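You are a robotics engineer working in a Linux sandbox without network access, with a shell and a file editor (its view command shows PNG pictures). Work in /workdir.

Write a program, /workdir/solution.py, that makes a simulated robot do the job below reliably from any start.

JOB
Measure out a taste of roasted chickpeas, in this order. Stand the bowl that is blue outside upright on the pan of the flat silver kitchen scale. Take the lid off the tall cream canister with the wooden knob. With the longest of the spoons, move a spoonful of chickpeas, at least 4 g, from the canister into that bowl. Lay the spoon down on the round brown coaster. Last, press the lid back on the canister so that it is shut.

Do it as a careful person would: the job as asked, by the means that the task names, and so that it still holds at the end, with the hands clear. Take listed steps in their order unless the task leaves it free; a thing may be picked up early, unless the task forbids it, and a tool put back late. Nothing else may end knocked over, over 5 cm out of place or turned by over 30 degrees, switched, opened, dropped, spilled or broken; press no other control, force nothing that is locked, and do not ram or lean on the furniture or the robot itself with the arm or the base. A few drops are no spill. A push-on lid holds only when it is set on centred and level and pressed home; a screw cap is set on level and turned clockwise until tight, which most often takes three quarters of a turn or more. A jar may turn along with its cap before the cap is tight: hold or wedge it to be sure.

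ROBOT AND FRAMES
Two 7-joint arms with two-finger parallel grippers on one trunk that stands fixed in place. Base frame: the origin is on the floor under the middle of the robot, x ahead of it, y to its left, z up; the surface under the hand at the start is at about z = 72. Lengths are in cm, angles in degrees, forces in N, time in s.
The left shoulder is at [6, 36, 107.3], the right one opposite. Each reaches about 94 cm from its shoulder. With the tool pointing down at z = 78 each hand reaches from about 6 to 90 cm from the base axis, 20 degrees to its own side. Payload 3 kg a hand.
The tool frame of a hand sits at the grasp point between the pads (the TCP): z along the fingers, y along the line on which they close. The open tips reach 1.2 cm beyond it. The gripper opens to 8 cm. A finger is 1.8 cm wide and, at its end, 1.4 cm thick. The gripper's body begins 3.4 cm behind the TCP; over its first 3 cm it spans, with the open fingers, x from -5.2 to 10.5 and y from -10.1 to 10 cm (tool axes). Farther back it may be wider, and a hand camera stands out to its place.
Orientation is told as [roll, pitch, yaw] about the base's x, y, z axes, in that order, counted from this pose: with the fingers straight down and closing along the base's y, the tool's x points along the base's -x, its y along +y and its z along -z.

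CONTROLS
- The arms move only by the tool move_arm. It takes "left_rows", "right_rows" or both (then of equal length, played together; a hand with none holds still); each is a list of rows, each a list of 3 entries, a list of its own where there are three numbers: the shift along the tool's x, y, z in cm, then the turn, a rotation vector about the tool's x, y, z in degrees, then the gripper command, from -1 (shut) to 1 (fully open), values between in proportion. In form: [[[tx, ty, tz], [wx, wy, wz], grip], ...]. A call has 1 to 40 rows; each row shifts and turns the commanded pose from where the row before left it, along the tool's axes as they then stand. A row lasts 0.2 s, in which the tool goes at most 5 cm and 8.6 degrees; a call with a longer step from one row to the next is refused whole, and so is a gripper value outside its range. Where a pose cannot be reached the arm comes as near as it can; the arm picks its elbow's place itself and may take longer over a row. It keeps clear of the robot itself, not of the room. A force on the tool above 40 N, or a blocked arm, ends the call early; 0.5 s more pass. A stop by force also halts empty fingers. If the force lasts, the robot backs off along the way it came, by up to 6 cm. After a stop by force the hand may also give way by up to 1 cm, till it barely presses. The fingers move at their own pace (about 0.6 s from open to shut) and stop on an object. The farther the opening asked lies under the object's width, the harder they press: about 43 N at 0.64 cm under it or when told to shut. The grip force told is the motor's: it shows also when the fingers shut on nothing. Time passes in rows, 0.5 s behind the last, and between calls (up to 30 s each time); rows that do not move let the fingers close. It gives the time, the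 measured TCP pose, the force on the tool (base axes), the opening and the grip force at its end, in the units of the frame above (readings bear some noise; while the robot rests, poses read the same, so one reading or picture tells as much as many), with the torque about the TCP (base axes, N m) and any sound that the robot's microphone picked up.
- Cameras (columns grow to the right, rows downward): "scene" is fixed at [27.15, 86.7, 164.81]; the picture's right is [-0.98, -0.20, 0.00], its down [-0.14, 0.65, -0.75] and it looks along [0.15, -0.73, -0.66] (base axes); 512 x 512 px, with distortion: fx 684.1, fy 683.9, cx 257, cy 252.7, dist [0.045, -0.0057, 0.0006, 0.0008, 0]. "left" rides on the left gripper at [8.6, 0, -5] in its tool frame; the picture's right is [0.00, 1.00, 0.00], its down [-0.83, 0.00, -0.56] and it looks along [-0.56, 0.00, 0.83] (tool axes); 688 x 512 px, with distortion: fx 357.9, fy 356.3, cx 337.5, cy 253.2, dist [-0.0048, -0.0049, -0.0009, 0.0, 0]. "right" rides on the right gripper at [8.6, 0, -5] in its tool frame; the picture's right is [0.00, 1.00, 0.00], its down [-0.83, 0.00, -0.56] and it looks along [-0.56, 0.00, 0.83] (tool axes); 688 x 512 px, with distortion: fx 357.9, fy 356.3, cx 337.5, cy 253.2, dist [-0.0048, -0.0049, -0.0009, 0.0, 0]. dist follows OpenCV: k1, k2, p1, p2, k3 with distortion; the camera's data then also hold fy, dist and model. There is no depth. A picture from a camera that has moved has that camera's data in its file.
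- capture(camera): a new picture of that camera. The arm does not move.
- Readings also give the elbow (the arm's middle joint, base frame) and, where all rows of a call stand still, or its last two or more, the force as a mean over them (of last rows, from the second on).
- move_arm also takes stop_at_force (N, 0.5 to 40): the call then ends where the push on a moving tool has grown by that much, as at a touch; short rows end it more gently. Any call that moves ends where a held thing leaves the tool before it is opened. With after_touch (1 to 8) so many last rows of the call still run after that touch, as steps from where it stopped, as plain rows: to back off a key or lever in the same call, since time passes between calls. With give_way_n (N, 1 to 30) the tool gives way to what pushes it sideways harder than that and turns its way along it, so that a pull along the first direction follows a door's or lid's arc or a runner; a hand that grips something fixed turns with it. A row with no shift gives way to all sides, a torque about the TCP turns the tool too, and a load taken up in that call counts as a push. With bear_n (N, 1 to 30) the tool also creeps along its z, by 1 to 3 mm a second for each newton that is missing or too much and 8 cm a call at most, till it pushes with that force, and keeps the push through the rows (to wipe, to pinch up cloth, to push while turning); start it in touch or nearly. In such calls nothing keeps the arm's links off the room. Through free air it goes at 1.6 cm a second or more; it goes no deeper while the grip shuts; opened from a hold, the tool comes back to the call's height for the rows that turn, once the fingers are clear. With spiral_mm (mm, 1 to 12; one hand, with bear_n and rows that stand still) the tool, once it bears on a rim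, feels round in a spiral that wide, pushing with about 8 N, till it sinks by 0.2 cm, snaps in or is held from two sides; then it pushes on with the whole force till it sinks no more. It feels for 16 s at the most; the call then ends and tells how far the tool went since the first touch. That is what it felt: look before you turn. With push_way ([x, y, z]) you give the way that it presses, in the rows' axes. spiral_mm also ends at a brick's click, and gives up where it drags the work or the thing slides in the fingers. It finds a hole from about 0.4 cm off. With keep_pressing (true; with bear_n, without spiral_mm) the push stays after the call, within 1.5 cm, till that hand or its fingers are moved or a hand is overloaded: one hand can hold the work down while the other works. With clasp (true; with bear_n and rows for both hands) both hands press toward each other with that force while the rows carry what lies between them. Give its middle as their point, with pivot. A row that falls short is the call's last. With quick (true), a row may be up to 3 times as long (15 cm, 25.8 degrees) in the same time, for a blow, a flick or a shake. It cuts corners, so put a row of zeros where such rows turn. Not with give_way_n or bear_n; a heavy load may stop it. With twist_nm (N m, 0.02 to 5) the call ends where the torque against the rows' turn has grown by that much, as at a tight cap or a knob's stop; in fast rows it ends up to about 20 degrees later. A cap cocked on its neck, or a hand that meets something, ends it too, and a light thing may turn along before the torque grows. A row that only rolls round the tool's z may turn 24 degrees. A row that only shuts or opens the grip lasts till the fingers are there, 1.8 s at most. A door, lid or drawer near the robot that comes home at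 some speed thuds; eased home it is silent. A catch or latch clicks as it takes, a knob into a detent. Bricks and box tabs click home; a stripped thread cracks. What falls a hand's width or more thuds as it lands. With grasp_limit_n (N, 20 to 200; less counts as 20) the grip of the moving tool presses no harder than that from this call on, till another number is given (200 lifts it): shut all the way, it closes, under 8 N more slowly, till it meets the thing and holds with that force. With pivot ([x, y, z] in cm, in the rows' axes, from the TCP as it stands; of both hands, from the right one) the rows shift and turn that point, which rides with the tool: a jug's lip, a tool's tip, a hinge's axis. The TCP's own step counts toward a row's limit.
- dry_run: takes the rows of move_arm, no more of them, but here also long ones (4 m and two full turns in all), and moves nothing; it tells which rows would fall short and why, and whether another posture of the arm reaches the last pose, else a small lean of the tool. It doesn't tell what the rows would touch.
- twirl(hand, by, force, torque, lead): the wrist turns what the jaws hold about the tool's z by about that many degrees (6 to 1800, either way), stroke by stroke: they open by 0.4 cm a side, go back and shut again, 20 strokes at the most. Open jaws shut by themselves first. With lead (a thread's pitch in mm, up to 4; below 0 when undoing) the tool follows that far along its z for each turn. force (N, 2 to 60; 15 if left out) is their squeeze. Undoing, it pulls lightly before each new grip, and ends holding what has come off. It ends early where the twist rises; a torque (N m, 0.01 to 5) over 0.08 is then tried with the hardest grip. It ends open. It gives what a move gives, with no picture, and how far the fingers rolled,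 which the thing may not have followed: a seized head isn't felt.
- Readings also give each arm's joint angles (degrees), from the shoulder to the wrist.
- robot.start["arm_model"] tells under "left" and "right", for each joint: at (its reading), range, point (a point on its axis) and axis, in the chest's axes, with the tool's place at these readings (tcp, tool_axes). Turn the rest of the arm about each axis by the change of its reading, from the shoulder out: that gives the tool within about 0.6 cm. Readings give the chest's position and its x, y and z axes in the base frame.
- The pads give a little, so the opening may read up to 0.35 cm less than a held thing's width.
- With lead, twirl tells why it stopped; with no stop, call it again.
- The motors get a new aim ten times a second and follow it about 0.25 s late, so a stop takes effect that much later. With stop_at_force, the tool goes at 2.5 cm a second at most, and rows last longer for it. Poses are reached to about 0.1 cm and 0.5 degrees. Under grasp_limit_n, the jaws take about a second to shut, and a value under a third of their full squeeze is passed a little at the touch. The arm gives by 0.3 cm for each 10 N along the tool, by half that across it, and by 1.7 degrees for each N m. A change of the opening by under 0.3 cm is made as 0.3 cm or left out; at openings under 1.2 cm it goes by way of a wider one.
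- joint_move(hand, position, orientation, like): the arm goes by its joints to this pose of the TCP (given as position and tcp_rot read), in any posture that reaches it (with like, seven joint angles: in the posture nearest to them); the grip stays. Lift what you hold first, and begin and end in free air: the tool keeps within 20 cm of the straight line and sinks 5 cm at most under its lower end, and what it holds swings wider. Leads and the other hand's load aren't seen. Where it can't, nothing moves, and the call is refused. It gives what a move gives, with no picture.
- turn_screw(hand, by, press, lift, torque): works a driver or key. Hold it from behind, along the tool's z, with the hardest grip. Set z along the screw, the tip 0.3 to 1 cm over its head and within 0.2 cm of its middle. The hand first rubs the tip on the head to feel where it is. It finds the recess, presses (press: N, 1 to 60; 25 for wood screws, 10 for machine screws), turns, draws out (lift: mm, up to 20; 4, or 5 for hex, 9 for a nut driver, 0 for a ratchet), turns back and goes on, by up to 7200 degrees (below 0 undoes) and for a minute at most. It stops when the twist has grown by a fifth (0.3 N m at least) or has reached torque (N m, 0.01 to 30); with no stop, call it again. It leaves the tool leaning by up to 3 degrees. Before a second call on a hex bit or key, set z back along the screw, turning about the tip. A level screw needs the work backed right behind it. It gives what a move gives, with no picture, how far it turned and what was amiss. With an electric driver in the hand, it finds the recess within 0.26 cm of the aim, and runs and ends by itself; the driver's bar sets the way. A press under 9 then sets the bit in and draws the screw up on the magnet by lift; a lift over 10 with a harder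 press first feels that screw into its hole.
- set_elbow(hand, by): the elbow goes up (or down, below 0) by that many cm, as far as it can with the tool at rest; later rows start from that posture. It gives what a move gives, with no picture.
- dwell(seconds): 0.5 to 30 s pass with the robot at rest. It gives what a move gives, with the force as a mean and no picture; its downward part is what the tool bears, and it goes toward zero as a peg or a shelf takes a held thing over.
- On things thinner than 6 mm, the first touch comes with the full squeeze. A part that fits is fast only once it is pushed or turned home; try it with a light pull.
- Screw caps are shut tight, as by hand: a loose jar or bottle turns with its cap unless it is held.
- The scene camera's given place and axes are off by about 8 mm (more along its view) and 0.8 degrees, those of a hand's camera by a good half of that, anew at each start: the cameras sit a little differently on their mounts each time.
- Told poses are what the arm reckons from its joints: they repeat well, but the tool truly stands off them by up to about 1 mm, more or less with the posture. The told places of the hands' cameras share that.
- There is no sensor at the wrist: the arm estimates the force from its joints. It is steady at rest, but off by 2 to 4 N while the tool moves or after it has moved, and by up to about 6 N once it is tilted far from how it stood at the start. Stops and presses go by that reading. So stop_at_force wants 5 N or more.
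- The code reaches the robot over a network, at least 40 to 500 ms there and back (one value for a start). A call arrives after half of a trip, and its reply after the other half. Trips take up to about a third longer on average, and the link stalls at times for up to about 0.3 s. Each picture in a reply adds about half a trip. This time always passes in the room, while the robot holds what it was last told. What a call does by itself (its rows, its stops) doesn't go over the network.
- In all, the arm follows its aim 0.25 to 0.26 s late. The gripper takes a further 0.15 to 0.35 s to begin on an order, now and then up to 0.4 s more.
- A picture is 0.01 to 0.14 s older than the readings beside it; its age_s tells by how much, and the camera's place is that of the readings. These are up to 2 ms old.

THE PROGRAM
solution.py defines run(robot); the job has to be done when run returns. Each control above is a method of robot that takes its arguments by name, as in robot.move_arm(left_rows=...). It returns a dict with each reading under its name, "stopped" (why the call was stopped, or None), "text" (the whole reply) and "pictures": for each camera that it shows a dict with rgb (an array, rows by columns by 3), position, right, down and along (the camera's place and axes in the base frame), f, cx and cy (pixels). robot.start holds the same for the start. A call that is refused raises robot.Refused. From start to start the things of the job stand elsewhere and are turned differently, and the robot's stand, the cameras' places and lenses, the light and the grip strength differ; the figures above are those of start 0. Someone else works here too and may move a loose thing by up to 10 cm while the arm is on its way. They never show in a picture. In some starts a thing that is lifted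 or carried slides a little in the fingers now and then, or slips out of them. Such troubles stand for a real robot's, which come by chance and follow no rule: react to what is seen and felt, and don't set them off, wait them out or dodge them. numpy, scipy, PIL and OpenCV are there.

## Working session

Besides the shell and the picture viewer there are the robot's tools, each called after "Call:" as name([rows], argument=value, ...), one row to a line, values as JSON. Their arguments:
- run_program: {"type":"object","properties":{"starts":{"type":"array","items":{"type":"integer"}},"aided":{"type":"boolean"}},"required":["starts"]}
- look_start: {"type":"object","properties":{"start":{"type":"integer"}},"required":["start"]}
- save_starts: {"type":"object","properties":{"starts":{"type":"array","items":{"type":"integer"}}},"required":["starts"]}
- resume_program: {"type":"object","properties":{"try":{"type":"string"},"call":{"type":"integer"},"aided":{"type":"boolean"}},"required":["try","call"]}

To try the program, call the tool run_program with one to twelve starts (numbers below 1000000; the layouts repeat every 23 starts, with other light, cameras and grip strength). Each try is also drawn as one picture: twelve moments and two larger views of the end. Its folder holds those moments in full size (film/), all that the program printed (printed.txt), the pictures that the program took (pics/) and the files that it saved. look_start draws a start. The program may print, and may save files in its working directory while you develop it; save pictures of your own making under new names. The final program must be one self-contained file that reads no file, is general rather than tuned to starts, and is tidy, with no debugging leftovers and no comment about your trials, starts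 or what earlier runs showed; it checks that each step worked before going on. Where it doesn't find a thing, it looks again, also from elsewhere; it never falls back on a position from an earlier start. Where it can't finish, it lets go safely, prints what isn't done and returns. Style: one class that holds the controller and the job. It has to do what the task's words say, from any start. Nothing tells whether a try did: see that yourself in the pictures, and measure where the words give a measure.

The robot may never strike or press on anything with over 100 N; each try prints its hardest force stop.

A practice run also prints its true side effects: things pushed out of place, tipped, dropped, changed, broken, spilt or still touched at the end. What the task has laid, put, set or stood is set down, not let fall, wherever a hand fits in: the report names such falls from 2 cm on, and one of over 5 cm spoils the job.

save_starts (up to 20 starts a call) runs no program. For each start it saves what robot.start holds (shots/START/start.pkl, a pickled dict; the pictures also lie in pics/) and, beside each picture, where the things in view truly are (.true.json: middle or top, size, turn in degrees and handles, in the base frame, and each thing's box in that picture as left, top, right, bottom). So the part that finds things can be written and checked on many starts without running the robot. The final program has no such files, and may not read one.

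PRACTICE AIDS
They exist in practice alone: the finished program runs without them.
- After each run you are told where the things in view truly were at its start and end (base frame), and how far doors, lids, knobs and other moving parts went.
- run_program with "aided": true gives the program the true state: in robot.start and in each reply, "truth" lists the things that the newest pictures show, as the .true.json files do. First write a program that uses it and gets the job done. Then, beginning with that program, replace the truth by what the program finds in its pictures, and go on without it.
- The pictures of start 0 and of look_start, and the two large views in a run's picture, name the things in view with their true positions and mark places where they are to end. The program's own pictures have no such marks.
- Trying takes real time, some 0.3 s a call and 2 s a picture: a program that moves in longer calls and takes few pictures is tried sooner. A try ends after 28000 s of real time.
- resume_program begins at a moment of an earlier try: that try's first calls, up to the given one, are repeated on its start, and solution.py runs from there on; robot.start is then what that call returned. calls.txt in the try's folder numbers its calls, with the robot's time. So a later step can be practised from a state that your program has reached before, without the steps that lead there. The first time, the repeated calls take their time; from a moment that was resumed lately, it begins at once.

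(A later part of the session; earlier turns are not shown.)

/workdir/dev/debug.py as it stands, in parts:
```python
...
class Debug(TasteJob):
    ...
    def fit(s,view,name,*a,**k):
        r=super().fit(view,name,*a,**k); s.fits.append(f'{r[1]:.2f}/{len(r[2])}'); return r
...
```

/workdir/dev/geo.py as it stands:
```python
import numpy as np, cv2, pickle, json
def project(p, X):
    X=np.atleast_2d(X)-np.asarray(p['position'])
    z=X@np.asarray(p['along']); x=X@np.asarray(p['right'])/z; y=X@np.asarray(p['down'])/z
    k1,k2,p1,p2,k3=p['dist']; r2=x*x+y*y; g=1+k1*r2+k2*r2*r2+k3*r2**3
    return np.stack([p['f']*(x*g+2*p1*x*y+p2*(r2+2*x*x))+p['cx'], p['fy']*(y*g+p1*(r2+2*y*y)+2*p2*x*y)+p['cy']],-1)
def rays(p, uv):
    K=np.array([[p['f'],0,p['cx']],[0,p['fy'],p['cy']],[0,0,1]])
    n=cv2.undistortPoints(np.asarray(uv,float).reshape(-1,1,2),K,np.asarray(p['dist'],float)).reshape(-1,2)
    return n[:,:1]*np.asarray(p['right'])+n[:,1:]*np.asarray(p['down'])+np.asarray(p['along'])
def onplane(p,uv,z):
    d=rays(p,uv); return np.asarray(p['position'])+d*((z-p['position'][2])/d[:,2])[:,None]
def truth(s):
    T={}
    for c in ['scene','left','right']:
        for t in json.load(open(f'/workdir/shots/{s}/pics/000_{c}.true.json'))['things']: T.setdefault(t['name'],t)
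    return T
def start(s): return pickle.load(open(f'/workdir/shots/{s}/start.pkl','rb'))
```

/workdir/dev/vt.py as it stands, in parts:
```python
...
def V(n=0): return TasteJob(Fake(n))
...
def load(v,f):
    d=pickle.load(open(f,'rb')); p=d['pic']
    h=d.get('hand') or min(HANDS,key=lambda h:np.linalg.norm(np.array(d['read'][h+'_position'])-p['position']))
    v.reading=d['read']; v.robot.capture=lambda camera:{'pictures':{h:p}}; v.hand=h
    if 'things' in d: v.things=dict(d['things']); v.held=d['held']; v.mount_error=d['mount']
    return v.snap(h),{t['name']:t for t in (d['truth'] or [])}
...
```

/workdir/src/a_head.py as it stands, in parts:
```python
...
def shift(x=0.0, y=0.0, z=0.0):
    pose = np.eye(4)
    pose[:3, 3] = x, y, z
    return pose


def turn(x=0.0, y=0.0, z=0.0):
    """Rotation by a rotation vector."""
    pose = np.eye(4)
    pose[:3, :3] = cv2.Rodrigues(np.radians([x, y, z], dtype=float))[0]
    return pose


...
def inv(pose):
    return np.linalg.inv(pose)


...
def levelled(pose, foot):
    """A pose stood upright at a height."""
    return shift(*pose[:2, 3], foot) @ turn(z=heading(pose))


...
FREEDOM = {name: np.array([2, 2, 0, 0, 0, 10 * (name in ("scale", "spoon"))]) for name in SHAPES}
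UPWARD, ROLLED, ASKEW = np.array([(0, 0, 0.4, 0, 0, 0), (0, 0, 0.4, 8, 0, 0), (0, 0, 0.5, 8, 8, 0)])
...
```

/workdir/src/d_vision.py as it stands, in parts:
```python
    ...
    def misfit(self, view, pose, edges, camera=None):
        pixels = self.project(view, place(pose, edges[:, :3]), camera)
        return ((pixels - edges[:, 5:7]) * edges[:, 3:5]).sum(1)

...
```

```bash
cd /workdir/dev && sed -n 1,200p vt.py | head -50; cat > t31.py <<'EOF'
from vt import *
import re
rows=[]
for d in sorted(glob.glob('/workdir/runs/01[0-25]*'))+sorted(glob.glob('/workdir/runs/009*')):
    if not os.path.exists(d+'/log.txt'): continue
    L=open(d+'/log.txt').read()
    for m in re.finditer(r'grasp p(\d+) spoon True',L):
        out=[]
        for p in (int(m[1])-2,int(m[1])-1):
            v=V(); view,T=load(v,f'{d}/p{p:02d}.pkl')
            nxt=pickle.load(open(f'{d}/p{p+1:02d}.pkl','rb'))['things']['spoon']; known=levelled(nxt,nxt[2,3])
            t=[t for t in pickle.load(open(f'{d}/p{p:02d}.pkl','rb'))['truth'] if t['name']=='spoon']
            res=[]
            for roll in (-16,0,16):
                c=shift(z=0.9)
                pose,s,e=v.fit(view,'spoon',known@c@turn(x=roll)@inv(c),np.array([1,1,0.3,0,0,3]),0.4)
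                res.append((s,np.abs(v.misfit(view,pose,e)).mean() if len(e) else 9))
            pose,s,e=v.fit(view,'spoon',known,FREEDOM['spoon']+ROLLED)
            out.append(f"{[round(r[0],2) for r in res]} {[float(round(r[1],2)) for r in res]} roll{np.degrees(np.arcsin(pose[2,1])):.0f}")
        print(d[-12:],t[0]['tilt'] if t else None,' | '.join(out),flush=True)
EOF
timeout 560 python3 t31.py
```

```text
import sys,time,pickle,json,glob,os
exec(''.join(open(f).read() for f in sorted(glob.glob('/workdir/src/*.py'))))
from geo import truth,start
class Fake:
    def __init__(s,n): s.start=start(n%23)
def V(n=0): return TasteJob(Fake(n))
NAMES={'bowl':'rinsing bowl','scale':'kitchen scale pan','coaster':'coaster','canister':'chickpea canister','lid':'lid','spoon':'spoon'}
def tpose(T,name):
    t=T[NAMES[name]]
    if name=='scale': return shift(t['top'][0]-1.8,t['top'][1],72)
    return shift(t['centre'][0],t['centre'][1],72 if name in('canister','bowl') and t['centre'][2]-t['size'][2]/2<72.1 else t['centre'][2]-t['size'][2]/2)@turn(z=t['yaw'] if name=='spoon' else 0)
def load(v,f):
    d=pickle.load(open(f,'rb')); p=d['pic']
    h=d.get('hand') or min(HANDS,key=lambda h:np.linalg.norm(np.array(d['read'][h+'_position'])-p['position']))
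    v.reading=d['read']; v.robot.capture=lambda camera:{'pictures':{h:p}}; v.hand=h
    if 'things' in d: v.things=dict(d['things']); v.held=d['held']; v.mount_error=d['mount']
    return v.snap(h),{t['name']:t for t in (d['truth'] or [])}
def draw(v,view,items,k=1):
    im=cv2.resize(view['picture']['rgb'][...,::-1],None,fx=k,fy=k,interpolation=cv2.INTER_CUBIC)
    for c in cv2.findContours(view['hidden'],cv2.RETR_LIST,cv2.CHAIN_APPROX_SIMPLE)[0]: cv2.polylines(im,[c*k],True,(255,0,255),1)
    for name,pose in items:
        for pts,_ in v.outline(lambda p:v.project(view,place(pose,p)),name,4.0):
            for u in v.project(view,place(pose,pts)): cv2.circle(im,tuple(np.round((u+0.5)*k-0.5).astype(int)),0 if k<3 else 1,(0,255,0),-1)
    return im
def crop(v,view,name,pose,size=300):
    u=v.project(view,place(pose,np.vstack([p[0] for p in SHAPES[name]]))); c=(u.min(0)+u.max(0))/2; w=(u.max(0)-u.min(0)).max()*1.12
    k=size/w; M=np.array([[k,0,size/2-k*c[0]],[0,k,size/2-k*c[1]]])
    im=cv2.warpAffine(view['picture']['rgb'][...,::-1].copy(),M,(size,size),flags=cv2.INTER_CUBIC)
    for pts,_ in v.outline(lambda p:v.project(view,place(pose,p)),name,8/k):
        for p in v.project(view,place(pose,pts)): cv2.circle(im,tuple(np.round(M@[*p,1]).astype(int)),0,(0,255,0),-1)
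    return im
def mosaic(ims,cols,out):
    ims=ims+[ims[0]*0]*(-len(ims)%cols)
    cv2.imwrite(out,np.vstack([np.hstack(ims[i:i+cols]) for i in range(0,len(ims),cols)]))
/010_start46 17 [0.68, 0.75, 0.84] [0.72, 0.72, 0.65] roll13 | [0.51, 0.61, 0.75] [1.42, 1.3, 1.16] roll13
/010_start46 17 [0.42, 0.63, 0.9] [0.81, 1.03, 0.72] roll15 | [0.65, 0.69, 0.88] [1.08, 1.67, 1.14] roll16
/010_start46 4 [0.83, 0.95, 0.9] [0.78, 0.5, 0.78] roll1 | [0.82, 0.96, 0.86] [1.26, 1.06, 1.26] roll3
/010_start47 0 [0.84, 0.89, 0.86] [0.65, 0.55, 0.67] roll-4 | [0.89, 0.99, 0.86] [1.28, 1.02, 1.2] roll-3
/010_start48 0 [0.81, 0.98, 0.89] [0.67, 0.71, 0.72] roll1 | [0.9, 0.99, 0.95] [1.37, 1.27, 1.58] roll1
/010_start49 0 [0.88, 0.95, 0.75] [0.7, 0.59, 0.71] roll-4 | [0.88, 0.93, 0.79] [1.32, 0.74, 1.15] roll-1
/010_start51 0 [0.85, 0.89, 0.84] [0.66, 0.58, 0.64] roll-3 | [0.89, 0.96, 0.89] [1.15, 0.98, 1.49] roll-3
/010_start51 4 [0.71, 0.94, 0.68] [0.84, 0.6, 0.85] roll-0 | [0.86, 0.98, 0.86] [1.15, 0.93, 1.18] roll1
/010_start51 0 [0.84, 0.89, 0.83] [0.7, 0.55, 0.67] roll1 | [0.9, 0.96, 0.88] [1.21, 0.98, 1.28] roll-3
/010_start52 0 [0.94, 0.91, 0.81] [0.82, 0.49, 0.63] roll0 | [0.9, 0.96, 0.85] [1.32, 1.05, 1.38] roll-3
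/010_start53 0 [0.81, 0.94, 0.73] [0.62, 0.71, 0.66] roll-3 | [0.93, 0.99, 0.9] [1.37, 1.18, 1.38] roll1
/011_start54 14 [0.95, 0.72, 0.49] [0.59, 0.9, 0.77] roll-14 | [0.92, 0.51, 0.47] [0.86, 1.51, 1.38] roll-17
/011_start55 0 [0.88, 0.98, 0.8] [0.74, 0.63, 0.76] roll-2 | [0.89, 0.97, 0.88] [1.3, 1.13, 1.36] roll-2
/011_start56 0 [0.82, 0.97, 0.76] [0.71, 0.66, 0.86] roll-4 | [0.89, 0.95, 0.85] [1.26, 1.03, 1.53] roll-4
/011_start56 2 [0.73, 0.74, 0.74] [0.86, 0.86, 0.85] roll1 | [0.82, 0.98, 0.84] [1.34, 1.06, 1.35] roll0
/011_start57 0 [0.87, 0.99, 0.73] [0.74, 0.69, 0.96] roll-3 | [0.96, 0.99, 0.91] [1.69, 1.34, 1.55] roll-1
/011_start57 17 [0.45, 0.48, 0.88] [0.9, 0.8, 0.5] roll15 | [0.5, 0.53, 0.88] [1.52, 1.48, 0.68] roll17
/011_start57 0 [0.87, 1.0, 0.8] [1.05, 0.6, 0.92] roll-3 | [0.9, 0.98, 0.88] [1.42, 1.27, 1.47] roll-4
/011_start57 0 [0.86, 0.99, 0.85] [0.78, 0.6, 1.01] roll-1 | [0.94, 0.95, 0.91] [1.67, 1.27, 1.52] roll0
/011_start58 0 [0.88, 0.95, 0.8] [0.76, 0.63, 0.64] roll-2 | [0.93, 0.99, 0.87] [1.32, 1.17, 1.39] roll-4
/011_start59 0 [0.83, 0.86, 0.73] [0.75, 0.59, 0.81] roll-2 | [0.85, 0.95, 0.86] [1.36, 1.02, 1.35] roll-0
/011_start60 0 [0.78, 0.91, 0.79] [0.81, 0.63, 0.87] roll-2 | [0.74, 0.92, 0.73] [1.42, 1.08, 1.34] roll-2
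/011_start60 4 [0.8, 0.96, 0.85] [0.78, 0.65, 0.77] roll4 | [0.87, 0.97, 0.89] [1.42, 1.05, 1.25] roll4
/011_start61 0 [0.79, 0.96, 0.83] [0.64, 0.65, 0.91] roll0 | [0.92, 0.99, 0.93] [1.49, 1.3, 1.57] roll2
/012_start57 0 [0.87, 1.0, 0.75] [0.74, 0.7, 0.98] roll-3 | [0.97, 0.99, 0.89] [1.76, 1.36, 1.51] roll-1
/012_start57 0 [0.91, 0.99, 0.77] [0.81, 0.59, 0.77] roll-3 | [0.91, 0.97, 0.9] [1.5, 1.3, 1.53] roll-1
/012_start60 0 [0.84, 0.94, 0.78] [0.87, 0.61, 0.75] roll-2 | [0.73, 0.88, 0.57] [1.16, 1.06, 1.14] roll-1
/012_start60 0 [0.82, 0.91, 0.73] [0.66, 0.62, 0.7] roll-4 | [0.92, 0.96, 0.84] [1.29, 0.97, 1.43] roll-3
/012_start61 0 [0.78, 0.96, 0.93] [0.65, 0.61, 0.63] roll0 | [0.92, 0.99, 0.92] [1.46, 1.32, 1.61] roll1
/012_start62 0 [0.8, 0.96, 0.84] [0.67, 0.58, 0.84] roll-3 | [0.93, 0.92, 0.86] [1.21, 0.77, 1.27] roll-1
/012_start63 0 [0.84, 0.99, 0.77] [0.75, 0.66, 1.03] roll-4 | [0.92, 0.95, 0.89] [1.47, 1.09, 1.36] roll-2
/012_start64 0 [0.87, 0.96, 0.77] [0.62, 0.76, 1.04] roll-4 | [0.91, 0.97, 0.89] [1.5, 1.26, 1.52] roll-3
/012_start65 0 [0.9, 0.92, 0.88] [0.8, 0.5, 0.62] roll1 | [0.88, 0.99, 0.88] [1.34, 1.05, 1.36] roll-1
/015_start48 0 [0.77, 0.89, 0.92] [0.63, 0.55, 0.72] roll-1 | [0.79, 1.0, 0.78] [1.31, 1.17, 1.21] roll-2
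/015_start48 14 [0.9, 0.62, 0.41] [0.5, 0.7, 0.87] roll-17 | [0.89, 0.57, 0.52] [1.03, 1.32, 1.31] roll-19
/015_start50 17 [0.51, 0.78, 0.93] [0.92, 0.83, 0.52] roll14 | [0.51, 0.73, 0.94] [1.35, 1.39, 0.72] roll17
/015_start60 0 [0.81, 0.93, 0.81] [0.75, 0.61, 0.77] roll-0 | [0.7, 0.92, 0.74] [1.27, 1.02, 1.29] roll-2
/015_start60 0 [0.89, 0.9, 0.71] [0.77, 0.49, 0.86] roll-1 | [0.9, 0.97, 0.88] [1.27, 1.06, 1.4] roll-3
/015_start63 0 [0.87, 0.99, 0.78] [0.74, 0.63, 0.95] roll-3 | [0.92, 0.94, 0.89] [1.49, 1.13, 1.38] roll-1
/015_start66 0 [0.9, 0.98, 0.79] [0.74, 0.67, 0.75] roll-3 | [0.91, 0.94, 0.87] [1.47, 1.05, 1.4] roll-2
/015_start66 14 [0.88, 0.39, 0.34] [0.52, 0.65, 0.73] roll-16 | [0.85, 0.45, 0.46] [1.01, 1.32, 1.24] roll-16
/015_start66 4 [0.88, 0.84, 0.83] [0.71, 0.52, 0.62] roll0 | [0.84, 0.99, 0.9] [1.46, 1.23, 1.35] roll2
/015_start66 0 [0.86, 0.94, 0.79] [0.66, 0.57, 0.74] roll-2 | [0.92, 0.92, 0.86] [1.6, 1.02, 1.31] roll-1
/015_start67 0 [0.9, 0.98, 0.89] [0.79, 0.56, 0.73] roll-2 | [0.91, 0.98, 0.89] [1.34, 1.27, 1.62] roll-4
/015_start68 17 [0.45, 0.71, 0.93] [0.83, 0.81, 0.44] roll15 | [0.47, 0.59, 0.91] [1.28, 1.19, 0.66] roll18
/015_start68 0 [0.87, 0.88, 0.77] [0.72, 0.56, 0.71] roll-2 | [0.81, 0.93, 0.81] [1.24, 0.97, 1.28] roll-3
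/015_start69 0 [0.85, 1.0, 0.83] [0.73, 0.69, 0.78] roll-3 | [0.97, 0.96, 0.89] [1.5, 1.19, 1.42] roll-2
s/009_start2 0 [0.81, 0.98, 0.84] [0.69, 0.68, 0.72] roll-4 | [0.9, 0.96, 0.86] [1.42, 1.2, 1.42] roll-5
s/009_start5 0 [0.88, 0.99, 0.82] [0.9, 0.71, 0.74] roll-3 | [0.87, 0.95, 0.88] [1.33, 1.15, 1.48] roll-3
```

```bash
cd /workdir && wc -l src/*.py dev/*.py && cat src/a_head.py src/b_motion.py
```

```text
   229 src/a_head.py
   155 src/b_motion.py
   152 src/c_plan.py
   265 src/d_vision.py
   428 src/e_job.py
    77 dev/base.py
    11 dev/bowlprof.py
    71 dev/debug.py
    36 dev/e1.py
    45 dev/e2.py
    22 dev/e3.py
    26 dev/e4.py
    36 dev/e5.py
    13 dev/e6.py
    22 dev/e7.py
   183 dev/e8.py
   185 dev/e9.py
    18 dev/geo.py
     6 dev/mont.py
    12 dev/ov.py
    14 dev/side.py
    45 dev/sim.py
    21 dev/slips.py
    41 dev/stress.py
     8 dev/sub.py
    14 dev/summ.py
    10 dev/t1.py
    20 dev/t10.py
    13 dev/t11.py
    14 dev/t12.py
    18 dev/t13.py
    11 dev/t14.py
    17 dev/t15.py
    19 dev/t16.py
    15 dev/t17.py
    22 dev/t18.py
    10 dev/t19.py
    27 dev/t2.py
     6 dev/t20.py
    24 dev/t21.py
    35 dev/t22.py
    17 dev/t23.py
    11 dev/t24.py
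    19 dev/t25.py
    20 dev/t26.py
    20 dev/t27.py
    17 dev/t28.py
    14 dev/t29.py
     6 dev/t3.py
    10 dev/t30.py
    20 dev/t31.py
    17 dev/t4.py
    15 dev/t5.py
    16 dev/t6.py
     6 dev/t7.py
    29 dev/t8.py
    19 dev/t9.py
    16 dev/tile.py
    34 dev/vt.py
    10 dev/z.py
  2712 total
"""Spoon a taste of chickpeas from a lidded canister into a bowl on a kitchen scale.

Things are found with the hand cameras by matching their outlines. Grasps, places
and headings are chosen for reach and clearance. Poses are 4 x 4 matrices in the
base frame; lengths are in cm and angles in degrees.
"""
import collections
import itertools
import re

import cv2
import numpy as np
from scipy import ndimage, optimize
from scipy.spatial.transform import Rotation


def shift(x=0.0, y=0.0, z=0.0):
    pose = np.eye(4)
    pose[:3, 3] = x, y, z
    return pose


def turn(x=0.0, y=0.0, z=0.0):
    """Rotation by a rotation vector."""
    pose = np.eye(4)
    pose[:3, :3] = cv2.Rodrigues(np.radians([x, y, z], dtype=float))[0]
    return pose


def nudge(delta):
    return shift(*delta[:3]) @ turn(*delta[3:])


def inv(pose):
    return np.linalg.inv(pose)


def place(pose, points):
    """Points of a frame as seen from outside it; with many poses, one set for each."""
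    moved = np.asarray(points) @ np.swapaxes(pose[..., :3, :3], -1, -2)
    return moved + (pose[:3, 3] if pose.ndim == 2 else pose[..., None, :3, 3])


def rotvec(pose):
    return Rotation.from_matrix(pose[:3, :3]).as_rotvec(degrees=True)


def heading(pose):
    return np.degrees(np.arctan2(pose[1, 0] - pose[0, 1], pose[0, 0] + pose[1, 1]))


def attitude(tool):
    """A tool pose as its lean about x and y, and its yaw."""
    yaw = heading(tool @ DOWN)
    return np.append(rotvec(turn(z=-yaw) @ tool @ DOWN)[:2], yaw)


def tilt(pose):
    return np.degrees(np.arccos(np.clip(pose[2, 2], -1, 1)))


def wrap(angle):
    return (angle + 180.0) % 360.0 - 180.0


def apart(a, b):
    """Level distance between two poses."""
    return float(np.linalg.norm(a[:2, 3] - b[:2, 3]))


def alike(a, b, distance, angle=180.0):
    step = inv(a) @ b
    return np.linalg.norm(step[:3, 3]) < distance and np.linalg.norm(rotvec(step)) <= angle


def levelled(pose, foot):
    """A pose stood upright at a height."""
    return shift(*pose[:2, 3], foot) @ turn(z=heading(pose))


def swing(x, y):
    """A turn about the pinched point, in the tool's frame."""
    return PINCH @ turn(x, y) @ inv(PINCH)


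def dot(a, b):
    return (a * b).sum(-1, keepdims=True)


def unit(vector):
    return vector / np.sqrt(dot(vector, vector) + 1e-9)


def merit(room):
    """The worth of a margin: it rises steeply at first and levels off at a few cm."""
    return 1 - np.exp(-np.maximum(room, -10) / 1.5)


def lathe(*profile, count=96):
    """Points of a round body from its (radius, height) profile."""
    a = np.linspace(0, 2 * np.pi, count, endpoint=False)
    return np.vstack([np.c_[r * np.cos(a), r * np.sin(a), np.full(count, z)] for r, z in profile])


def block(xs, ys, zs, step=99.0):
    """Grid of points that fills a box, corners included."""
    axes = [np.linspace(lo, hi, int(np.ceil((hi - lo) / step)) + 1) for lo, hi in (xs, ys, zs)]
    return np.array(list(itertools.product(*axes)))


def scale_plate():
    corner = lathe((2.0, 1.6), (2.0, 1.8), count=32)
    return np.vstack([corner + (x, y, 0) for x in (-9.0, 9.0) for y in (-6.5, 6.5)])


def spoon_bowl():
    shell = lathe((1.0, 1.4), (0.93, 0.95), (0.75, 0.5), (0.45, 0.15), count=48)
    x = shell[:, 0]
    return np.c_[6.43 + 3.02 * x, 1.93 * shell[:, 1] * (1 - 0.12 * x), shell[:, 2]]


def spoon_handle(first, last):
    return np.array([(x, side * half, z + up) for x, half, z in HANDLE[first:last + 1]
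                     for side in (-1, 1) for up in (-0.08, 0.08)])


def handle_grip(from_end, lean, facing=180):
    """A tool pose in the spoon's frame, with the finger tips just above the table."""
    height = 0.1 + 1.2 * np.cos(np.radians(lean)) + 0.9 * abs(np.sin(np.radians(lean)))
    return shift(from_end - 9.45, 0, height) @ turn(y=-lean) @ turn(z=facing) @ DOWN


def tip_path(rim, *stations):
    """Spoon poses over a vessel, from its tip's (way past the middle, depth under the rim, pitch)."""
    return np.array([shift(x, 0, rim - depth) @ turn(y=pitch) @ inv(SPOON_TIP) for x, depth, pitch in stations])


def scoop_path(depth):
    """Down into the canister, across it and up along its far wall, with the handle clear of the near rim."""
    depth = min(depth, 7.8)
    dig = [(1, depth - 0.7), (2.6, depth), (4.1, depth - 0.1), *((4.3, share * depth) for share in (0.75, 0.45, 0.1))]
    dig = [(x, down, np.degrees(np.arctan(down / (x + 5.1))) + 7) for x, down in dig]
    return tip_path(CANISTER_HEIGHT, (0.5, -2, 53), (0.2, depth - 2.6, 55), *dig, (4.1, -1, 0), (2.5, -4, -8))


# The robot.
Posture = collections.namedtuple("Posture", "wrist roll bend twist")
HANDS = ("left", "right")
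SIDE = {"left": 1, "right": -1}
SHOULDER = {hand: np.array([6.0, 36.0 * SIDE[hand], 107.3]) for hand in HANDS}
UPPER_ARM, FOREARM, WRIST_BACK, WRIST_ASIDE, SHOULDER_ROOM = 32.65, 39.3, 20.7, 8.8, 20.0
WRIST_MIDDLE, WRIST_SWING = {"left": -45.0, "right": 45.0}, 164.0
DOWN, CAMERA, OPEN = turn(y=180), shift(8.6, 0, -5), 8.0
FINGER = np.vstack([block((-1.2, 1.2), (-0.3, 1.8), (-1, 1.6)), block((-1.5, 1.5), (0.3, 3.3), (-4.5, -2))])
HAND = np.vstack([block((-0.9, 0.9), (-2.7, 2.7), (1.2, 1.2)), block((-1.2, 1.2), (-4.3, 4.3), (-2, -2)),
                  block((-2.8, 2.8), (-10.2, 10.2), (-10.4, -3.4), 3.5), block((-5.2, -5.2), (-3, 3), (-7, -3.4)),
                  block((7, 10.5), (-1.7, 1.7), (-7, -3.4)), lathe((5, -14), (5, -20), (5, -26), count=8)])
# Stances of the left hand, mirrored for the right one: x, y, z, yaw and pitch.
SURVEY = ((48, 16, 112, 0, 18), (65, 16, 108, 0, 13), (58, 24, 110, -90, 8))
PARKED = (32, 52, 115, 0, 0)

# The table and the things. A thing's frame lies in the middle of its foot.
TABLE, AREA, CELL = 72.0, (15.0, 110.0, -60.0, 60.0), 1.25
CANISTER_HEIGHT, LID_SEAT, BOWL_HEIGHT = 13.5, 12.1, 6.8
PAN, DISPLAY, BUTTON = shift(1.8, 0, 1.8), shift(-8.6, 0, 1.8), shift(-8.6, -5.5, 1.8)
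SPOON_TIP, SPOON_REST = shift(9.45, 0, 1.4), shift(-2.7, 0, 0.35) @ turn(y=-2)
# The spoon's handle from its end on: place along the spoon, half width, height.
HANDLE = np.array([(-9.45, 0.15, 0.25), (-9.3, 0.38, 0.23), (-8.9, 0.55, 0.17), (-7.2, 0.57, 0.15),
                   (-5.6, 0.52, 0.42), (-1.6, 0.37, 1.07), (0.4, 0.28, 1.45), (2.1, 0.26, 1.68),
                   (3.5, 0.36, 1.48)])
# Weights on log red, green and blue: what is stronger inside an outline than outside.
BRIGHT, WHITE, DARK = (1 / 3, 1 / 3, 1 / 3), (1, 0, 0), (-1, 0, 0)
ORANGE, BLUE, MIRROR = (1, 0, -1), (-1, 0, 1), (0.33, 0.34, 0.33)
# Convex parts of each thing: points, contrast, the height at which a coarse search
# looks for it (or None), and whether the thing's other parts can hide it.
SHAPES = {
    "bowl": [(lathe((7.38, 6.8)), WHITE, 6.8, False),
             (lathe((7.62, 6.7), (7.38, 5.6), (6.85, 4.2), (6.0, 2.8), (4.75, 1.5), (3.3, 0.5), (3.2, 0)),
              BLUE, 6.7, False)],
    "scale": [(scale_plate(), BRIGHT, 1.8, False), (place(BUTTON, lathe((0.92, 0.2))), DARK, 2.0, False)],
    "coaster": [(lathe((4.97, 0.1), (4.97, 0.6)), ORANGE, 0.5, False)],
    "canister": [(lathe((5.3, 0), (5.3, 13.5)), BRIGHT, None, False), (lathe((5.1, 13.5)), ORANGE, 13.5, False)],
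    "lid": [(lathe((5.57, 0), (5.57, 1.3), (5.4, 1.7), (4.8, 2.0), (3.0, 2.4)), BRIGHT, 1.3, False),
            (lathe((0.8, 3.45), (1.03, 3.7), (1.03, 4.0), (0.8, 4.27), (0.4, 4.4)), ORANGE, 3.85, False)],
    "spoon": [(spoon_bowl(), MIRROR, 1.4, True), (spoon_handle(0, 4), MIRROR, 0.25, True),
              (spoon_handle(3, 6), MIRROR, 0.9, True), (spoon_handle(5, 8), MIRROR, None, True)],
}
BODY = {name: np.vstack([part[0] for part in parts]) for name, parts in SHAPES.items()}
# Each thing as an obstacle: a box's half length and half width, a rounding around it, its height.
SOLID = {"bowl": (0, 0, 7.6, 6.8), "scale": (9, 6.5, 2, 2.0), "coaster": (0, 0, 5, 0.6),
         "canister": (0, 0, 5.3, 13.5), "lid": (0, 0, 5.6, 4.4), "spoon": (7.8, 0, 1.7, 1.8)}
# How far a pose's six coordinates may be off: on a level base, on top of that when askew, and in the fingers.
FREEDOM = {name: np.array([2, 2, 0, 0, 0, 10 * (name in ("scale", "spoon"))]) for name in SHAPES}
UPWARD, ROLLED, ASKEW = np.array([(0, 0, 0.4, 0, 0, 0), (0, 0, 0.4, 8, 0, 0), (0, 0, 0.5, 8, 8, 0)])
SLIDE = {"bowl": (0.3, 0.2, 0.5, 6, 6, 0), "lid": (0.4, 0.3, 0.3, 3, 4, 0), "spoon": (0.1, 0.15, 0.05, 0, 1.5, 1.5)}
# Turns about the tool's x and y, through the pinched point, by which a held thing may have swung.
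PINCH = shift(-0.6, 0, 0.7)
SWINGS = {"bowl": [(0, 0), (-5, 0), (5, 0)], "lid": [(0, 0)], "spoon": [(0, angle) for angle in range(8, -33, -4)]}

# Handling. Grips are tool poses in a thing's frame.
HEADINGS = np.array([turn(z=yaw) for yaw in range(0, 360, 15)])
RIM_GRIPS = np.array([shift(7.05, 0, 5.8) @ turn(y=12) @ turn(z=side) @ DOWN for side in (90, -90)])
KNOB_GRIP = shift(z=3.95) @ DOWN
SCOOP_GRIPS = np.array([handle_grip(*grip) for grip in ((5, 20), (5.5, 25), (5.2, 14), (6.2, 22), (4.3, 15), (5.5, 33))])
CARRY_GRIPS = np.array([handle_grip(*grip) for grip in itertools.product((5, 7.5, 10), (15, 0), (180, 0))])
GAP = {"bowl": 3.5, "lid": 4.6, "spoon": 2.6}
GRIP_WIDTH = {"bowl": (0.55, 1.6), "lid": (0.7, 2.4), "spoon": (0.2, 1.4)}
HOVER, GUARD_N, LEAST_ROOM, MOST_LEAN, DIG = 13.0, 7.0, 0.4, 35.0, 2.3
POUR = tip_path(BOWL_HEIGHT, (2, -3, -8), (2, -0.5, 6), (2, 2, 20), (1.6, 3, 33), (1.1, 3.9, 46), (0.7, 4.6, 58),
                (0, 4.3, 69), (-0.7, 4, 80))
# The scale shows whole grams, so a gain of 5 proves at least 4 g.
WANTED_GRAMS, MOST_SPOONFULS = 5, 4
# The display's digits at 8 cells to the cm, and as pictures of twice that size.
FONT = """
..++++... ...+++... ..++++... ..++++... .....++.. .+++++++. ...+++... ++++++++. ..++++... ..++++...
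.+#####.. .++##+... .+#####+. .+#####+. ....+##+. .#######. .+#####.. +#######. .+#####.. .+####+..
.##+.+#+. .+###+... +##+.+#+. +##+++##. ...+###+. .##+..... .##+++#+. .+++++#+. +##..+#+. +##++##+.
+##..+#+. .+++#+... .++..+##. .++..+##. ...####+. .##...... .##...... .....+#.. +#+..+#+. +#+..+#+.
+#+...##. ...+#+... .....+#+. .....+#+. ..+#++#+. .##++++.. +#+.++... ....+#+.. .##..+#+. +#+...##.
+#+...##. ...+#+... ....+##.. ...+##+.. .+#+.+#+. .######+. +######.. ....##... ..####+.. +##..+##.
+#+...##. ...+#+... ...+##+.. ...+###+. .#+..+#+. .++..+##. +##+.+#+. ...+#+... .+#++##+. .+##+###.
+#+...##. ...+#+... ..+##.... .....+##. +#+++##+. ......##+ +#+...##. ...##.... +#+...##. ..++++##.
.#+..+#+. ...+#+... .+#+..... .++...##+ +#######+ ......##+ +#+...##. ..+#+.... +#+...##. ......#+.
.##+.+#+. ...+#+... +##+..... +##+.+##. .....##+. .##+.+##. .##+.+#+. ..+#+.... +#+..+##. .++..+#+.
.+####+.. .++####+. +#######. .+#####+. .....+#.. .+#####+. .+#####.. ..##+.... .###+##+. .+####+..
...+++... .+++++++. .+++++++. ..++++... ......+.. ..++++... ...+++... ..++..... ..++++... ..++++...
"""
DIGITS = [cv2.resize(np.float32([[".+#".index(c) for c in row] for row in FONT.split()[digit::10]]), None, fx=2, fy=2)
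          for digit in range(10)]


class TasteJob:
    """The controller of both arms and the job that it does."""

    def __init__(self, robot):
        self.robot = robot
        self.reading = robot.start
        self.opening = dict.fromkeys(HANDS, OPEN)
        self.mount_error = dict.fromkeys(HANDS, np.eye(4))
        self.things = {}
        self.clutter = None
        self.table_box = None
        self.hand = "left"
        self.held = self.lost = self.last_sound = None
        self.in_hand = self.hold_bias = np.eye(4)
        self.good_grip = self.laden = False
        self.fill = 5.0
        self.spoonfuls = 0
        self.empty_grams, self.grams = np.nan, 0.0

    # ------------------------------------------------------------------ moving

    def tool(self, hand=None):
        hand = hand or self.hand
        pose = shift(*self.reading[hand + "_position"])
        pose[:3, :3] = Rotation.from_euler("xyz", self.reading[hand + "_tcp_rot"], degrees=True).as_matrix()
        return pose @ DOWN

    @staticmethod
    def stance(hand, x, y, z, yaw, pitch):
        return shift(x, SIDE[hand] * y, z) @ turn(z=SIDE[hand] * yaw) @ turn(y=pitch) @ DOWN

    def rows(self, paths):
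        """The arguments of a call that leads hands through poses, one a row."""
        rows = {}
        for hand, path in paths.items():
            steps = [inv(a) @ b for a, b in zip([self.tool(hand), *path], path)]
            rows[hand + "_rows"] = [[step[:3, 3].tolist(), rotvec(step).tolist(), self.opening[hand] / 4 - 1]
                                    for step in steps]
        return rows

    def send(self, paths, **options):
        self.reading = self.robot.move_arm(**self.rows(paths), **options)
        for sound in re.findall("snap|pop", str(self.reading.get("heard"))):
            self.last_sound = sound
        if self.held:
            self.things[self.held] = self.tool() @ self.in_hand
            if self.reading[self.hand + "_gripper_width"] < GRIP_WIDTH[self.held][0]:
                self.lost, self.held, self.laden = self.held, None, False
                raise RuntimeError(f"the {self.lost} slipped out of the fingers")

    def play(self, paths, **options):
        """Follow paths of any length; False if a hand stopped short.

        The bowl is carried in short calls, since it can sink onto the table without leaving the fingers.
        """
        length, most = max(map(len, paths.values())), 2 if self.held == "bowl" and not options else 40
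        for first in range(0, length, most):
            piece = {hand: (path + path[-1:] * length)[first:min(first + most, length)] for hand, path in paths.items()}
            self.send(piece, **options)
            if self.reading["stopped"] or not all(alike(self.tool(h), piece[h][-1], 0.8, 3.0) for h in piece):
                return False
        return True

    def winding(self, hand, pose):
        """The tool's yaw, counted so that the wrist never turns through its stop."""
        x, y, _ = pose[:3, 3] - SHOULDER[hand]
        about = np.degrees(np.arctan2(y, x)) + self.posture(hand, pose).twist
        return about + wrap(heading(pose @ DOWN) - about)

    def route(self, hand, goals, step=3.0, spin=7.5, pivot=(0, 0, 0), far=False):
        """Poses through the goals, on which the point `pivot` of the tool's frame goes straight.

        The tool takes the shortest turn, but on a `far` way the one that the wrist's stop allows.
        """
        poses = [self.tool(hand)]
        for goal in goals:
            a, b = (np.append(place(pose, pivot), attitude(pose)) for pose in (poses[-1], goal))
            b[5] = a[5] + (self.winding(hand, goal) - self.winding(hand, poses[-1]) if far else wrap(b[5] - a[5]))
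            count = int(max(np.linalg.norm((b - a)[:3]) / step, np.linalg.norm((b - a)[3:]) / spin)) + 1
            for mix in np.linspace(a, b, count + 1)[1:]:
                poses.append(shift(*mix[:3]) @ turn(z=mix[5]) @ turn(*mix[3:5]) @ DOWN @ inv(shift(*pivot)))
        return poses[1:]

    def is_far(self, goal):
        return not alike(self.tool(), goal, 10.0, 30.0)

    def in_reach(self, path):
        """Whether the working hand gets to a path and along it, as the robot itself reckons."""
        poses = [*self.route(self.hand, path[:1], 10.0, 25.0, far=self.is_far(path[0])), *path[1:]]
        return "fall short" not in self.robot.dry_run(**self.rows({self.hand: poses}))["text"]

    def move(self, goals, step=3.0, spin=7.5, pivot=(0, 0, 0), **options):
        return self.play({self.hand: self.route(self.hand, goals, step, spin, pivot)}, **options)

    def go(self, goals, *pace, **options):
        arrived = self.move(goals, *pace, **options)
        if not arrived and not self.reading["stopped"] and alike(self.tool(), goals[-1], 3.0, 5.0):
            arrived = self.move(goals[-1:], *pace, **options)
        if not arrived:
            raise RuntimeError(f"the {self.hand} hand stopped short: {self.reading['stopped'] or 'out of reach'}")

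    def rise(self, height, step=3.0):
        self.go([shift(z=height) @ self.tool()], step)

    def stay(self, rows=1, **options):
        self.send({self.hand: [self.tool()] * rows}, **options)

    def set_jaws(self, opening):
        self.opening[self.hand] = opening
        self.stay(3)

    def travel(self, goal, step=3.2, spin=7.5, pivot=(0, 0, 0), ignore=()):
        """Go to a pose over or round what is in the way; a load is kept as low as may be."""
        line = np.array([self.tool(), *self.route(self.hand, [goal], step, spin, pivot, self.is_far(goal))])
        across = unit(np.cross(goal[:3, 3] - line[0, :3, 3], (0, 0, 1)))
        bow = np.sin(np.linspace(0, np.pi, len(line)))[:, None] * across
        wanted = {None: 3.0, "spoon": 2.5}.get(self.held, 1.3)
        lowest, toll = line[:, 2, 3].min(), 3.0 if self.held else 0.5
        detours = itertools.product((0, 1, 2, 3, 4.5, 6, 8, 10, 13, 16, 20, 25, 30), (0, 5, -5, 10, -10, 16, -16))
        best, least = None, np.inf
        for lift, aside in sorted(detours, key=lambda detour: toll * detour[0] + abs(detour[1])):
            path = line.copy()
            path[:, :3, 3] += aside * bow
            path[:, 2, 3] = np.maximum(path[:, 2, 3], lowest + lift)
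            want = np.maximum(wanted - self.hand_room(self.hand, path, ignore, self.load()), 0)
            want += np.maximum(1.0 - self.arm_room(self.hand, path), 0)
            cost = toll * lift + abs(aside) + 100 * (want.max() + want.mean())
            if cost < least:
                best, least = path, cost
            if not want.any():
                break
        stops = [pose for pose in (best[0], *best[1:-1], best[-1], goal) if not alike(pose, line[0], 0.05, 0.1)]
        self.go(stops or [goal], 1.25 * step, 1.1 * spin, pivot)

    def unwind(self):
        """Bring an arm that has run into its joints' stops back to the posture in which it began."""
        self.move([shift(z=max(TABLE + 30 - self.tool()[2, 3], 1)) @ self.tool()], 1.5)
        if self.tool()[2, 3] > TABLE + 20:
            position, orientation, like = (self.robot.start[self.hand + key]
                                           for key in ("_position", "_tcp_rot", "_joint angles"))
            self.reading = self.robot.joint_move(hand=self.hand, position=position, orientation=orientation, like=like)
            self.stay()

    def use(self, hand):
        """Make a hand the working one, with the other one out of its way."""
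        self.hand = HANDS[1 - HANDS.index(hand)]
        self.park()
        self.hand = hand

    def park(self):
        goal = self.stance(self.hand, *PARKED)
        if not alike(self.tool(), goal, 2.0):
            self.travel(goal)
```

```bash
cd /workdir && cat src/c_plan.py
```

```text
    # ------------------------------------------------------------------ planning

    @staticmethod
    def posture(hand, poses):
        """With the elbow up: the wrist's place, the forearm's roll, the wrist's bend and its twist for tool poses."""
        across, along = poses[..., :3, 0], poses[..., :3, 2]
        wrist = flange = poses[..., :3, 3] - WRIST_BACK * along
        for _ in range(3):
            line = wrist - SHOULDER[hand]
            reach, line = np.sqrt(dot(line, line)), unit(line)
            cosine = (reach ** 2 + FOREARM ** 2 - UPPER_ARM ** 2) / (2 * reach * FOREARM)
            slope, under = np.arccos(np.clip(cosine, -1, 1)) + np.radians(12), unit(line * line[..., 2:] - (0, 0, 1))
            forearm = np.cos(slope) * line + np.sin(slope) * under
            outward = unit(forearm - dot(forearm, along) * along)
            wrist = flange - WRIST_ASIDE * outward
        inward = np.cos(slope) * under - np.sin(slope) * line
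        angles = (np.arctan2(dot(np.cross(forearm, inward), along), dot(inward, along)),
                  np.arccos(np.clip(dot(forearm, along), -1, 1)),
                  np.arctan2(dot(np.cross(outward, across), along), -dot(outward, across)))
        roll, bend, twist = np.degrees(angles)[..., 0]
        return Posture(wrist, roll, bend, WRIST_MIDDLE[hand] + wrap(twist - WRIST_MIDDLE[hand]))

    def arm_room(self, hand, poses):
        """Margin to the shoulders, the arm's full stretch, a straight wrist and the wrist's stop, all scaled as cm."""
        wrist, _, bend, twist = self.posture(hand, poses)
        joints = wrist, poses[..., :3, 3] - WRIST_BACK * poses[..., :3, 2]
        margins = [np.linalg.norm((joint - shoulder)[..., :2], axis=-1) - SHOULDER_ROOM
                   for joint in joints for shoulder in SHOULDER.values()]
        stretch = UPPER_ARM + FOREARM - 0.5 - np.linalg.norm(wrist - SHOULDER[hand], axis=-1)
        to_stop = WRIST_SWING - np.abs(twist - WRIST_MIDDLE[hand])
        return np.minimum.reduce([*margins, stretch, bend / 6, to_stop / 10])

    def clearance(self, points, ignore=()):
        """Distance from points to the nearest thing or clutter."""
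        cells = (points - (AREA[0], AREA[2], TABLE + CELL / 2)) / CELL
        nearest = ndimage.map_coordinates(self.clutter, np.moveaxis(cells, -1, 0), order=1, mode="nearest")
        for name, pose in self.things.items():
            if name != self.held and name not in ignore:
                length, width, rounding, height = SOLID[name]
                local = place(inv(pose), points)
                side = np.hypot(*np.moveaxis(np.maximum(np.abs(local[..., :2]) - (length, width), 0), -1, 0)) - rounding
                top = local[..., 2] - height
                gap = np.hypot(np.maximum(side, 0), np.maximum(top, 0)) + np.minimum(np.maximum(side, top), 0)
                nearest = np.minimum(nearest, gap)
        return nearest

    def ground(self, name, pose):
        """Height of the surface under a thing at this place."""
        if name == "lid" and (self.lid_is_on() or apart(pose, self.things["canister"]) < 3):
            return TABLE + LID_SEAT
        x, y, _ = np.abs(place(inv(self.things["scale"]), pose[:3, 3]))
        return TABLE + PAN[2, 3] * (name != "scale" and x < 11 and y < 8.5)

    def load(self):
        """Points of the held thing in the tool's frame."""
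        return place(self.in_hand, BODY[self.held][::5]) if self.held else np.zeros((0, 3))

    def hand_room(self, hand, poses, ignore=(), load=np.zeros((0, 3))):
        wrist = self.clearance(self.posture(hand, poses).wrist[..., None, :], ignore)[..., 0] - 6.5
        return np.minimum(self.clearance(place(poses, np.vstack([HAND, load])), ignore).min(-1), wrist)

    def room(self, hand, poses, ignore=(), load=np.zeros((0, 3))):
        return np.minimum(self.hand_room(hand, poses, ignore, load), self.arm_room(hand, poses))

    def effort(self, hand, poses):
        """A small cost for the wrist's turn from its present pose to each of these."""
        return np.abs(self.posture(hand, poses).twist - self.posture(hand, self.tool(hand)).twist) / 1500

    def roomiest(self, paths, ignore=(), cost=0.0):
        """Index of the best among paths of the working hand, an array of shape (paths, poses, 4, 4)."""
        hand, arm = self.hand_room(self.hand, paths, ignore).min(1), self.arm_room(self.hand, paths).min(1)
        strain = np.abs(self.posture(self.hand, paths).roll).max(1) / 250
        worth = merit(hand) + merit(arm) - strain ** 2 - self.effort(self.hand, paths[:, 0]) - cost
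        room = np.minimum(hand, arm)
        ranking = [index for index in np.argsort(-worth - 10 * (room > 0)) if room[index] > -0.5]
        if not ranking:
            raise RuntimeError(f"the {self.hand} hand has no room")
        return next((index for index in ranking[:8] if room[index] > 0 and self.in_reach(paths[index])), ranking[0])

    def plan_transfer(self, name, grips, target, base):
        """Hand and grip with which a round thing is best brought to a target pose on the thing `base`."""
        plans = []
        for hand, grip in itertools.product(HANDS, grips):
            picks = self.things[name] @ HEADINGS @ grip
            room = self.room(hand, picks, (name,))
            there = self.room(hand, target @ HEADINGS @ grip, (name, base))
            twist = self.posture(hand, picks).twist[:, None] - self.posture(hand, target @ HEADINGS @ grip).twist
            worth = (merit(np.minimum(room[:, None], there)) - np.abs(twist) / 1000).max(1) - self.effort(hand, picks)
            best = worth.argmax()
            plans.append((worth[best] + 0.05 * (hand == self.hand), hand, HEADINGS[best] @ grip))
        return max(plans, key=lambda plan: plan[0])[1:]

    def spoon_room(self, hand, grips, name, path):
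        """For each grip, the margin with which the hand leads the spoon along a path at a thing."""
        poses = self.things[name] @ HEADINGS[:, None, None] @ path[:, None] @ grips
        return self.room(hand, poses, ("spoon", "coaster")).min(1).max(0)

    def plan_spoon(self, grips, scooping):
        """Hand and grip for what the spoon has still to do, and whether it can be taken so where it lies."""
        plans = []
        for hand in HANDS:
            pick = self.room(hand, self.things["spoon"] @ grips, ("spoon", "coaster"))
            work = rest = self.spoon_room(hand, grips, "coaster", SPOON_REST[None])
            if scooping:
                work = np.minimum(self.spoon_room(hand, grips, "canister", scoop_path(self.fill + DIG)[1:]),
                                  self.spoon_room(hand, grips, "bowl", POUR))
            for index, grip in enumerate(grips):
                worth = sum(weight * max(merit(room[index]) + (room[index] > LEAST_ROOM), floor)
                            for weight, room, floor in ((1.0, work, -np.inf), (0.6, pick, 0), (0.3, rest, 0)))
                plans.append((worth - 0.02 * index, hand, grip, pick[index] > LEAST_ROOM))
        return max(plans, key=lambda plan: plan[0])[1:]

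    def any_spoon_grip(self):
        """Hand and grip with which the spoon is most easily taken up, just to move it."""
        rooms = np.array([self.room(hand, self.things["spoon"] @ CARRY_GRIPS, ("spoon", "coaster")) for hand in HANDS])
        hand, grip = np.unravel_index(np.argmax(merit(rooms) - 0.01 * np.arange(len(CARRY_GRIPS))), rooms.shape)
        return HANDS[hand], CARRY_GRIPS[grip]

    def spoon_space(self):
        """Points low over the table that the hand needs to take the spoon up and to lay it down."""
        hand, grip, _ = self.plan_spoon(SCOOP_GRIPS, True)
        rests = self.things["coaster"] @ HEADINGS @ SPOON_REST @ grip
        poses = [self.things["spoon"] @ grip, rests[self.room(hand, rests, ("spoon", "coaster")).argmax()]]
        points = np.vstack(place(np.array(poses), HAND))
        return points[points[:, 2] < TABLE + 7]

    def pan_place(self):
        """The bowl's place on the pan: a little aside if it would crowd the spoon."""
        pan = self.things["scale"] @ PAN
        x, y, _ = place(inv(pan) @ self.things["spoon"], (-4.5, 0, 0))
        return pan @ shift(y=-1.5 * np.sign(y) if np.hypot(x, y) < 21 else 0.0)

    def free_place(self, next_hand, next_grip, reserved=None):
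        """A pose on the bare table for the held thing, from which a hand can take it up again."""
        low, high = self.table_box
        spots = block((low[0], high[0]), (low[1], high[1]), (TABLE, TABLE), 2.5)
        spots = spots[self.clearance(spots + (0, 0, 0.5)) > SOLID[self.held][2] + 1]
        poses = (np.array([shift(*spot) for spot in spots])[:, None] @ HEADINGS[::2]).reshape(-1, 4, 4)
        points = place(poses, BODY[self.held][::5])
        room = np.minimum(points[..., :2] - low, high - points[..., :2]).min((1, 2)) + 3
        room = np.minimum(room, 0.6 * self.clearance(points).min(1))
        if reserved is not None:
            gap = np.linalg.norm(poses[:, None, :2, 3] - reserved[:, :2], axis=2).min(1) - SOLID[self.held][2]
            room = np.minimum(room, np.maximum(gap, 0.6 + 0.05 * gap))
        cost = np.linalg.norm(poses[:, :2, 3] - self.things[self.held][:2, 3], axis=1) / 300
        keep = np.argsort(cost - merit(room))[:900]
        poses, tools = poses[keep], poses[keep] @ inv(self.in_hand)
        room = np.minimum.reduce([room[keep], self.room(self.hand, tools), self.room(next_hand, poses @ next_grip)])
        if not len(room) or room.max() < 0:
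            raise RuntimeError(f"there is no free place for the {self.held}")
        return poses[np.argmax(merit(room) - cost[keep] - self.effort(self.hand, tools))]
```

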